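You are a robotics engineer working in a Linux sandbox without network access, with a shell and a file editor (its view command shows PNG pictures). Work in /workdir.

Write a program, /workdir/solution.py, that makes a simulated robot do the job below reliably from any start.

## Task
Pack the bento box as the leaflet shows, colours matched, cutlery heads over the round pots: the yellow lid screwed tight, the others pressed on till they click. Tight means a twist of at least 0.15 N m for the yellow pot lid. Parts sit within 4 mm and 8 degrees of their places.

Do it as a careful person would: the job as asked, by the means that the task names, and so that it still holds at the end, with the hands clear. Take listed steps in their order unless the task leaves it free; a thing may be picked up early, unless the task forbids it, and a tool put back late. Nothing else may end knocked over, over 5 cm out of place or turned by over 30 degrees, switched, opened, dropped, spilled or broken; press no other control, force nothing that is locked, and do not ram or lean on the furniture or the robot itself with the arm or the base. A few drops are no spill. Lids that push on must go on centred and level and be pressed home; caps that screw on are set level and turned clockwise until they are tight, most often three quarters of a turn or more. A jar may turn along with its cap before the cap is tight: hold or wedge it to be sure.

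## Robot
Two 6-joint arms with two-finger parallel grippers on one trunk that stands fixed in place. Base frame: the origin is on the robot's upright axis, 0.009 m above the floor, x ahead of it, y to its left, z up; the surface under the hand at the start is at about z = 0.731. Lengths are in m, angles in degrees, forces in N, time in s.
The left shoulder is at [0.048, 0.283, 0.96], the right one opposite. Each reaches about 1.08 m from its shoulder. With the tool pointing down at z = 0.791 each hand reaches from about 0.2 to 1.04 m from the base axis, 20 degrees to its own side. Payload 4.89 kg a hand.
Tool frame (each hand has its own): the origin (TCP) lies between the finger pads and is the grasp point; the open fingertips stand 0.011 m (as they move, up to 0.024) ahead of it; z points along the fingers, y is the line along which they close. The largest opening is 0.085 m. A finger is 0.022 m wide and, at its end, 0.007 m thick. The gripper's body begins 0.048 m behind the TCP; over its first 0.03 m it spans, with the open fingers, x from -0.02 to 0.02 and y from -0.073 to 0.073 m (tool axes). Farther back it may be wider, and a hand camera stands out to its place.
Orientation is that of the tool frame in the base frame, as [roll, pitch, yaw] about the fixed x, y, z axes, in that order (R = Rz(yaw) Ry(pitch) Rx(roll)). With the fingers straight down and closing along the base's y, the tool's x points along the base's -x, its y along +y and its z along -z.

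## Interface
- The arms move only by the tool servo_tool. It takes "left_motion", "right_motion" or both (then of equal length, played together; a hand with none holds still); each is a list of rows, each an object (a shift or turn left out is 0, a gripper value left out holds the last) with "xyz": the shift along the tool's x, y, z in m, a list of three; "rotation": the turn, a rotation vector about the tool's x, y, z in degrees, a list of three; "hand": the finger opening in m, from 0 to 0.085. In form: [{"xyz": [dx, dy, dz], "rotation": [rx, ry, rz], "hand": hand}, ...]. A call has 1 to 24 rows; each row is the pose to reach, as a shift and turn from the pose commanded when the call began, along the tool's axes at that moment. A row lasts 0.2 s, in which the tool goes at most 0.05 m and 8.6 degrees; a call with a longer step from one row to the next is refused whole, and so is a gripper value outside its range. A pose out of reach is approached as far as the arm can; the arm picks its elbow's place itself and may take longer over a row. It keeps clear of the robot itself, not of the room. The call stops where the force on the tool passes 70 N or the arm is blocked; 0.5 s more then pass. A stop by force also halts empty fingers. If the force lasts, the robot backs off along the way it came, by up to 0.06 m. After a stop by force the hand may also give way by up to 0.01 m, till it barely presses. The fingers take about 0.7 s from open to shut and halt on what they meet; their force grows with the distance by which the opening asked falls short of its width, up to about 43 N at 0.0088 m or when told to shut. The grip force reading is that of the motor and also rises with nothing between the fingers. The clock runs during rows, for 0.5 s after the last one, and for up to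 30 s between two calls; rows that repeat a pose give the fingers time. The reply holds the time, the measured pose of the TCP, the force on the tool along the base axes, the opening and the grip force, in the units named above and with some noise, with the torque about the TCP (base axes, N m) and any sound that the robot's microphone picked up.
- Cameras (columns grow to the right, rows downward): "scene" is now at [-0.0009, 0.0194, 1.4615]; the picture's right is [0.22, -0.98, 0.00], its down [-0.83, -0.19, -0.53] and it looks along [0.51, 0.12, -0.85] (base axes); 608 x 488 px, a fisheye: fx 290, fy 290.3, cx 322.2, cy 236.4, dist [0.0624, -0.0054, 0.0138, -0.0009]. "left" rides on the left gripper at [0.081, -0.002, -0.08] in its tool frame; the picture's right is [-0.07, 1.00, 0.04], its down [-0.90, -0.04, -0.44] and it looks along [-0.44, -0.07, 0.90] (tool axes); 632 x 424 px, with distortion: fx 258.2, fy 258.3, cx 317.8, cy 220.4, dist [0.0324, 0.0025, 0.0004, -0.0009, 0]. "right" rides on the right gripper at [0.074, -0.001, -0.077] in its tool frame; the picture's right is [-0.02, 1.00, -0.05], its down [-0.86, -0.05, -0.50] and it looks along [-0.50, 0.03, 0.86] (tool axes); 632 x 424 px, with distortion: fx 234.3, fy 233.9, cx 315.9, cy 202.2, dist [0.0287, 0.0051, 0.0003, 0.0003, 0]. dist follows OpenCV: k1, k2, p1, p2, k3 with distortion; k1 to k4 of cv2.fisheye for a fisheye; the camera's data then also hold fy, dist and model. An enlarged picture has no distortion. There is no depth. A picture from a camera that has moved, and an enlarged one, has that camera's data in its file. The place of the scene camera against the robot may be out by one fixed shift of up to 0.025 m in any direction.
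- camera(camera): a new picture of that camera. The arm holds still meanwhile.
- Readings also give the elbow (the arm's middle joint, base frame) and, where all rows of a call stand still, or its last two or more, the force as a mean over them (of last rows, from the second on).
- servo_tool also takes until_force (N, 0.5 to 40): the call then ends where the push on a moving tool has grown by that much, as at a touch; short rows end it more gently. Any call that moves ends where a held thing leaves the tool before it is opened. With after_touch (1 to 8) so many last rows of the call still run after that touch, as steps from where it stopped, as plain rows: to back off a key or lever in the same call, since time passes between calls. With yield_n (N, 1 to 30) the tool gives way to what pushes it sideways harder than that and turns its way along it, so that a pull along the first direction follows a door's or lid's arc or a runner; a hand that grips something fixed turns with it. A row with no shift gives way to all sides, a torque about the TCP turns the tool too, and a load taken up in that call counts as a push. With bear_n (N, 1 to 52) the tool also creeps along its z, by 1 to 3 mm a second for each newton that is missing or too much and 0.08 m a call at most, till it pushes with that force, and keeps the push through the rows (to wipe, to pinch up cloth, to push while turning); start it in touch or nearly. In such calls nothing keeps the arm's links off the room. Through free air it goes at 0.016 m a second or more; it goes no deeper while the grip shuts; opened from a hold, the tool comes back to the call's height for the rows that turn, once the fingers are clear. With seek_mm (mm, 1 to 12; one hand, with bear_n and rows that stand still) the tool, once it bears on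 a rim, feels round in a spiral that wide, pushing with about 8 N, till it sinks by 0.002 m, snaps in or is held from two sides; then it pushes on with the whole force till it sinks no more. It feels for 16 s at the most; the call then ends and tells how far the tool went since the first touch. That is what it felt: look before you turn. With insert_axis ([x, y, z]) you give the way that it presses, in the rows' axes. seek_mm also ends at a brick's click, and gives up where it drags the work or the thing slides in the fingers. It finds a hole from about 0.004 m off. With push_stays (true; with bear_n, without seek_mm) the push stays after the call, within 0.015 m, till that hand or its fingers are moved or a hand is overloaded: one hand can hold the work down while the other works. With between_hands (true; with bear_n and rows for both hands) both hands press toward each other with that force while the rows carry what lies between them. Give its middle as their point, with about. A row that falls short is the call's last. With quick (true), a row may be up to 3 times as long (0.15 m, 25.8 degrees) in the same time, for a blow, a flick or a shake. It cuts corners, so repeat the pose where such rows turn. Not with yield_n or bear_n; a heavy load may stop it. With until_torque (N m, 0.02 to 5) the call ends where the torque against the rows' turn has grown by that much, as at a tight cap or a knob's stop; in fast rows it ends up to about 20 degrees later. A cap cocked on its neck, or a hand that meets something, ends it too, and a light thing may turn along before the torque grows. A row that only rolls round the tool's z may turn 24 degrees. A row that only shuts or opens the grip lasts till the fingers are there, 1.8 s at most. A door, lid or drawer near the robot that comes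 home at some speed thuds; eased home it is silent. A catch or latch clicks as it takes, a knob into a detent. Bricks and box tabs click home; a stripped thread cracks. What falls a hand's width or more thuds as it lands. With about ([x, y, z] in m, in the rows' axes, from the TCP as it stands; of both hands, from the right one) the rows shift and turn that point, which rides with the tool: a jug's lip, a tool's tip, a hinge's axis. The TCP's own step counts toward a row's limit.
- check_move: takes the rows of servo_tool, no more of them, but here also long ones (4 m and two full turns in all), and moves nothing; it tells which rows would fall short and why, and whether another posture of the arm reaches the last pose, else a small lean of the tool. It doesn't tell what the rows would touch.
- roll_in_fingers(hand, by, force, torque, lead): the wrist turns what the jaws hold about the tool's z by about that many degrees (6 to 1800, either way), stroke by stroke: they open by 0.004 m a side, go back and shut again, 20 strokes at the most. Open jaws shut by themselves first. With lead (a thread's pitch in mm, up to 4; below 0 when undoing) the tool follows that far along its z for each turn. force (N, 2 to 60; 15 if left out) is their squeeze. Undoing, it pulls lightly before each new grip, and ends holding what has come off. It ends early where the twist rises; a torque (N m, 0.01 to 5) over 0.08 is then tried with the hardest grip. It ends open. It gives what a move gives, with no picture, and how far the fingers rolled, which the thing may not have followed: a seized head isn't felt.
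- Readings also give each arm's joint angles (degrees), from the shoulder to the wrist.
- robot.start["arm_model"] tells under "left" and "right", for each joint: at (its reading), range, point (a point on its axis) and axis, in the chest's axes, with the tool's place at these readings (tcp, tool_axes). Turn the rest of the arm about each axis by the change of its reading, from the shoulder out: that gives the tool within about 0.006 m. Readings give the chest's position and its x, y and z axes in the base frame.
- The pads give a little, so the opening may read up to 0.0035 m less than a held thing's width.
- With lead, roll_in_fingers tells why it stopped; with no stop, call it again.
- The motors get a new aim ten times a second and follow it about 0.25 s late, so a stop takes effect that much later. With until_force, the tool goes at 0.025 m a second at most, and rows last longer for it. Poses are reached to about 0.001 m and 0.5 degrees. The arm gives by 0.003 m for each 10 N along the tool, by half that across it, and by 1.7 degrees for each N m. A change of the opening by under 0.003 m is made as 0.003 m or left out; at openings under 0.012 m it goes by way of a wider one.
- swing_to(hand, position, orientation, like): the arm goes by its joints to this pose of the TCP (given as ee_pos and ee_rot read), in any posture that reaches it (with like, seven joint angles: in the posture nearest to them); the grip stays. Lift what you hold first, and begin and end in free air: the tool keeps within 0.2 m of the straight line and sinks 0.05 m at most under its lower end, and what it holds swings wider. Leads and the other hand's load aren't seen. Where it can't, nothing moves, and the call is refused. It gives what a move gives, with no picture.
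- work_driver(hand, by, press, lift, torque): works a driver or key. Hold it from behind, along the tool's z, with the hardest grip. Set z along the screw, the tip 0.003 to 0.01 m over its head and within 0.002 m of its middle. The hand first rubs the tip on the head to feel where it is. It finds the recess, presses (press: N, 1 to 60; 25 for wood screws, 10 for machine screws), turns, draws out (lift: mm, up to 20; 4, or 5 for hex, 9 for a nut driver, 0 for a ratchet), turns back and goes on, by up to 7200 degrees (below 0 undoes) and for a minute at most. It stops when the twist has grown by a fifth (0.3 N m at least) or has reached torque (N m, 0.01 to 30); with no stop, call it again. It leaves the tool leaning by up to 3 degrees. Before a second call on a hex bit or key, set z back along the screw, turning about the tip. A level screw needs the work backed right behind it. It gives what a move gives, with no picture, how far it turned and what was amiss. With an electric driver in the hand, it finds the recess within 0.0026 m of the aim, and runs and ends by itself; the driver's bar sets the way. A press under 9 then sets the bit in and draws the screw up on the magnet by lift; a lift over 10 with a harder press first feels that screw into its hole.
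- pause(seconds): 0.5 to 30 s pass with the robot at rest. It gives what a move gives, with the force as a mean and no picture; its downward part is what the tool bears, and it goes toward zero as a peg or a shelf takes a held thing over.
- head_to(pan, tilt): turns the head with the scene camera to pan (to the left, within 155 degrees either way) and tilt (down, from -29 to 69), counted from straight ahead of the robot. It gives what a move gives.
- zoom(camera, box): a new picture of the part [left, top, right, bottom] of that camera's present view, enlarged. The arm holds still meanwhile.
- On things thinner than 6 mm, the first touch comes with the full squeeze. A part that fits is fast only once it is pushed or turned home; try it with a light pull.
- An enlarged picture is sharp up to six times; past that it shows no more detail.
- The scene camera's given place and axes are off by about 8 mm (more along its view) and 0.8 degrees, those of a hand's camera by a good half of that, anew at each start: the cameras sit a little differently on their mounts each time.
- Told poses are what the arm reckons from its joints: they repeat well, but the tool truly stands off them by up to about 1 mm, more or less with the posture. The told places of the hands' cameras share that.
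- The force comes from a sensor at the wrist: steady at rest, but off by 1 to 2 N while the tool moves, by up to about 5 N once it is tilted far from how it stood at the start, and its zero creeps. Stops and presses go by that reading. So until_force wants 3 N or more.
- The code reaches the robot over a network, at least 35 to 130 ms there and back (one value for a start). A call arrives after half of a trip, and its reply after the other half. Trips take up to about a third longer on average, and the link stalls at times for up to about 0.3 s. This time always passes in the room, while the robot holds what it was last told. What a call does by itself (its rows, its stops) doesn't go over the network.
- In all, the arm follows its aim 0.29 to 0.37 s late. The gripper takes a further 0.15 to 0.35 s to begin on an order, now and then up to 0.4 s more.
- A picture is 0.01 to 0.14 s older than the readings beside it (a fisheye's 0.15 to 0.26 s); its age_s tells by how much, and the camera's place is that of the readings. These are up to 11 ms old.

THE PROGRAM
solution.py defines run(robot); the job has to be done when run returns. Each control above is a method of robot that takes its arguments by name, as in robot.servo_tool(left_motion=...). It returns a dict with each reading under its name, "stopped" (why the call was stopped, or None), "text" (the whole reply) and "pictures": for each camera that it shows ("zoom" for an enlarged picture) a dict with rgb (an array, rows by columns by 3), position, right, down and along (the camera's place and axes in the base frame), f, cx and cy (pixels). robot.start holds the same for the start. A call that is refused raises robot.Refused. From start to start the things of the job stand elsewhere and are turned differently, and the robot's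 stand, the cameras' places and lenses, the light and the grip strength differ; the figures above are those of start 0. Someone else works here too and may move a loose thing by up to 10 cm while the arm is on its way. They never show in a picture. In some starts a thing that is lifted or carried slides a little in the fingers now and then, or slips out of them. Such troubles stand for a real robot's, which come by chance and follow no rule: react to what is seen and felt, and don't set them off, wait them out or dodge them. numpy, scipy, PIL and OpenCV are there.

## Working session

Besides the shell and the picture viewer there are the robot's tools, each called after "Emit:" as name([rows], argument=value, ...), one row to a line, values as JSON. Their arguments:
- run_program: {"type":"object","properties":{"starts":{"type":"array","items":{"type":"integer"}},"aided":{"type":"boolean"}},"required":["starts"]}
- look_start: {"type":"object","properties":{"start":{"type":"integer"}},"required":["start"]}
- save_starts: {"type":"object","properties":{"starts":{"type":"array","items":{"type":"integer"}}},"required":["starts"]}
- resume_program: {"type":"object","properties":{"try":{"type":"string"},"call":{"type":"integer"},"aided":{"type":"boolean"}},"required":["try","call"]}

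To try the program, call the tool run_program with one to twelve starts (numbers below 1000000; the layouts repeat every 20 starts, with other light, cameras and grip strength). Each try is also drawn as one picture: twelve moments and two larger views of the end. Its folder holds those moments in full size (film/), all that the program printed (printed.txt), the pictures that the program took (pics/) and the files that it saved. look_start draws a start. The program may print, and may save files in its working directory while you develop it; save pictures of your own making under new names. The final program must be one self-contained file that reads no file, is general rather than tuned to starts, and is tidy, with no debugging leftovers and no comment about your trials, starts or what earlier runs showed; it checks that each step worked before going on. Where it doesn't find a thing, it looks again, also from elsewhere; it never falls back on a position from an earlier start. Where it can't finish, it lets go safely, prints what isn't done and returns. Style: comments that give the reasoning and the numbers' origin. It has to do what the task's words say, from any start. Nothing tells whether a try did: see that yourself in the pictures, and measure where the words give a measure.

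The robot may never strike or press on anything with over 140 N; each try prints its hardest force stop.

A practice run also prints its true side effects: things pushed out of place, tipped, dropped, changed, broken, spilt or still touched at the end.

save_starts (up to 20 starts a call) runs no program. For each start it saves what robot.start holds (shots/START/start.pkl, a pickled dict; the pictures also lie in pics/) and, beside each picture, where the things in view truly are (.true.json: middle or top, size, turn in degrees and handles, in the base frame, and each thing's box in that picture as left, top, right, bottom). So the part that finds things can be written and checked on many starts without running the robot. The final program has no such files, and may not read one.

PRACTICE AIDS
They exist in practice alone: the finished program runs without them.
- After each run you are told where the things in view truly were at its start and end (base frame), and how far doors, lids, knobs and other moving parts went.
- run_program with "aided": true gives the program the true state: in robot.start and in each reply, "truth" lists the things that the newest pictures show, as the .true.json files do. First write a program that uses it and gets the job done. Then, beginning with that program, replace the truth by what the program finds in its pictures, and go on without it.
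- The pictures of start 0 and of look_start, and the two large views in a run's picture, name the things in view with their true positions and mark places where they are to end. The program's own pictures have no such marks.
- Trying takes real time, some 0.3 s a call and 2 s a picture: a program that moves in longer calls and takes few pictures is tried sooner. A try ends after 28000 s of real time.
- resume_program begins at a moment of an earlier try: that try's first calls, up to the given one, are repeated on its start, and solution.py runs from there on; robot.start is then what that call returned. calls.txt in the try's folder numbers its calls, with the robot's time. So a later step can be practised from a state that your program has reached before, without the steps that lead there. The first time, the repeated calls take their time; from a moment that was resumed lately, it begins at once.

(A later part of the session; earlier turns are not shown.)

View /tmp/m096.png

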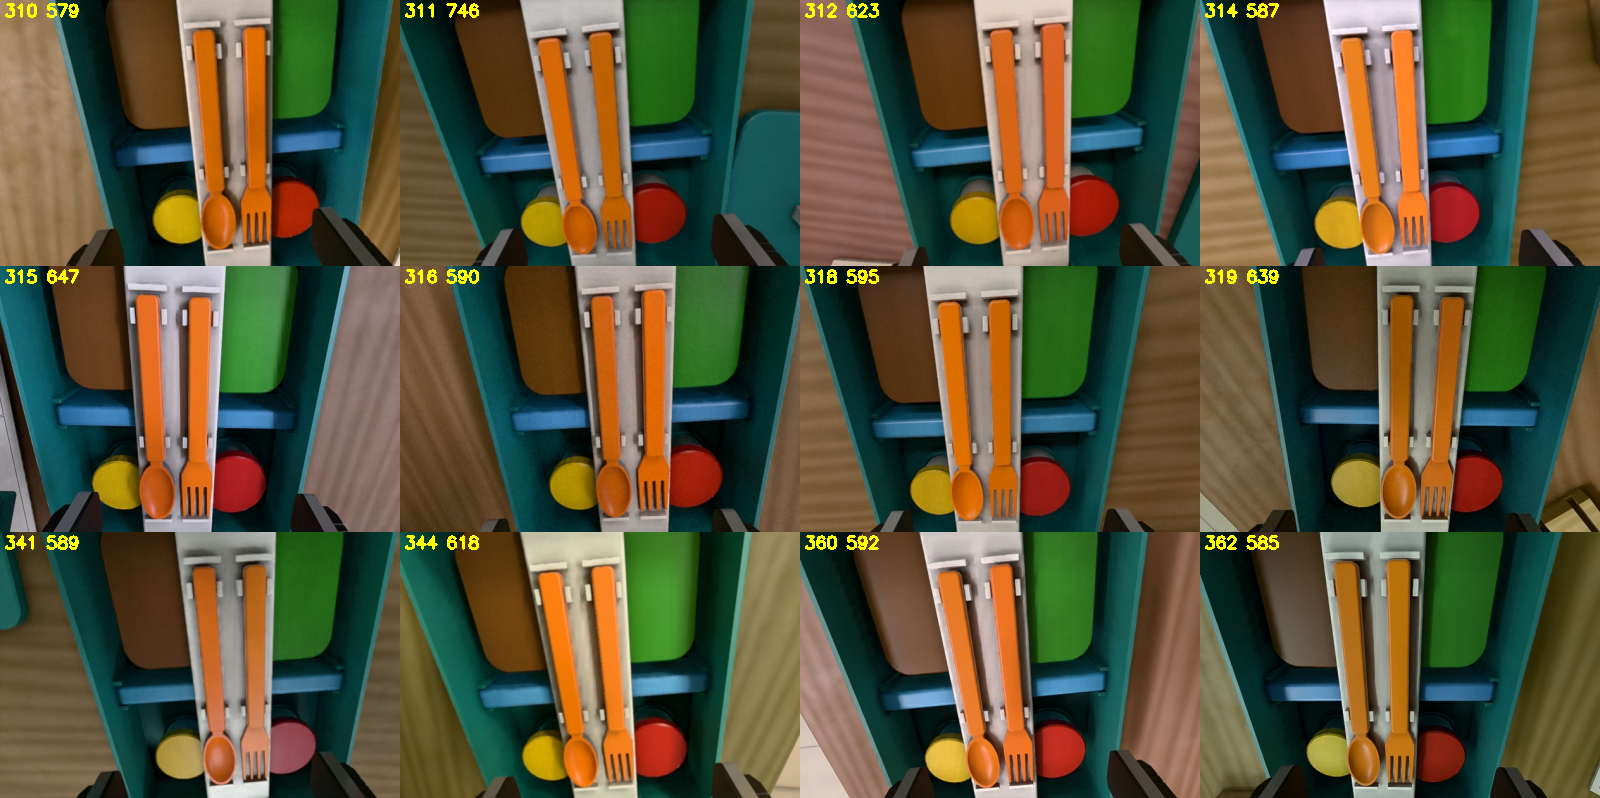

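View /workdir/runs/096_start311/film.png

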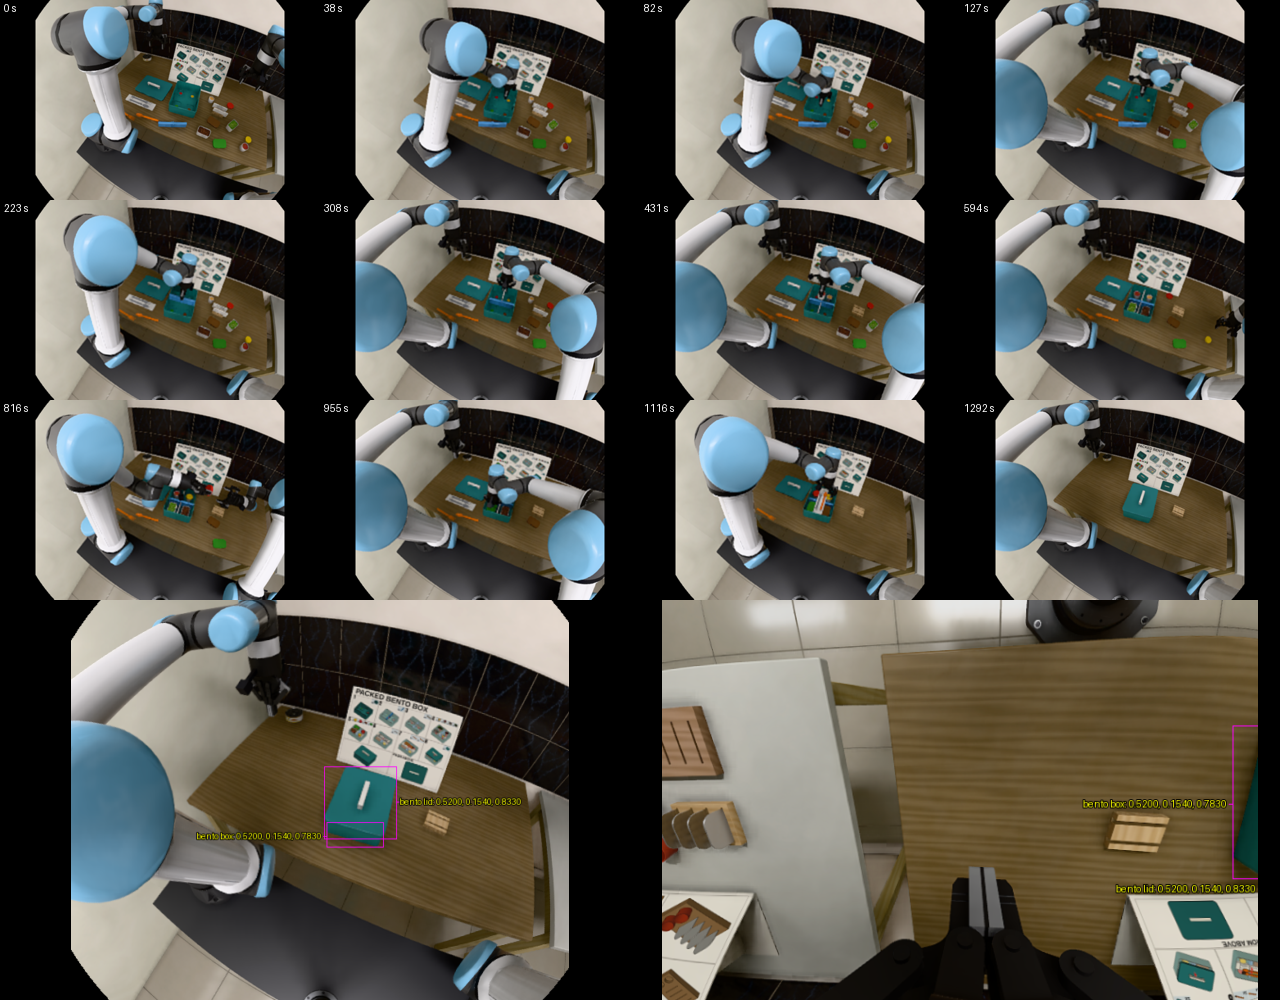

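```bash
cd /workdir; cmp solution.py runs/096_start362/solution.py && echo "same as last run"; python3 -m py_compile solution.py && echo compiles; grep -nE "open\(|pickle|imwrite|truth|start [0-9]" solution.py; grep -l "packed and shut" runs/096_*/printed.txt | wc -l; grep -h slipped runs/096_*/printed.txt | wc -l; grep -l slipped runs/096_*/printed.txt | wc -l
```

```text
same as last run
compiles
12
9
5
```

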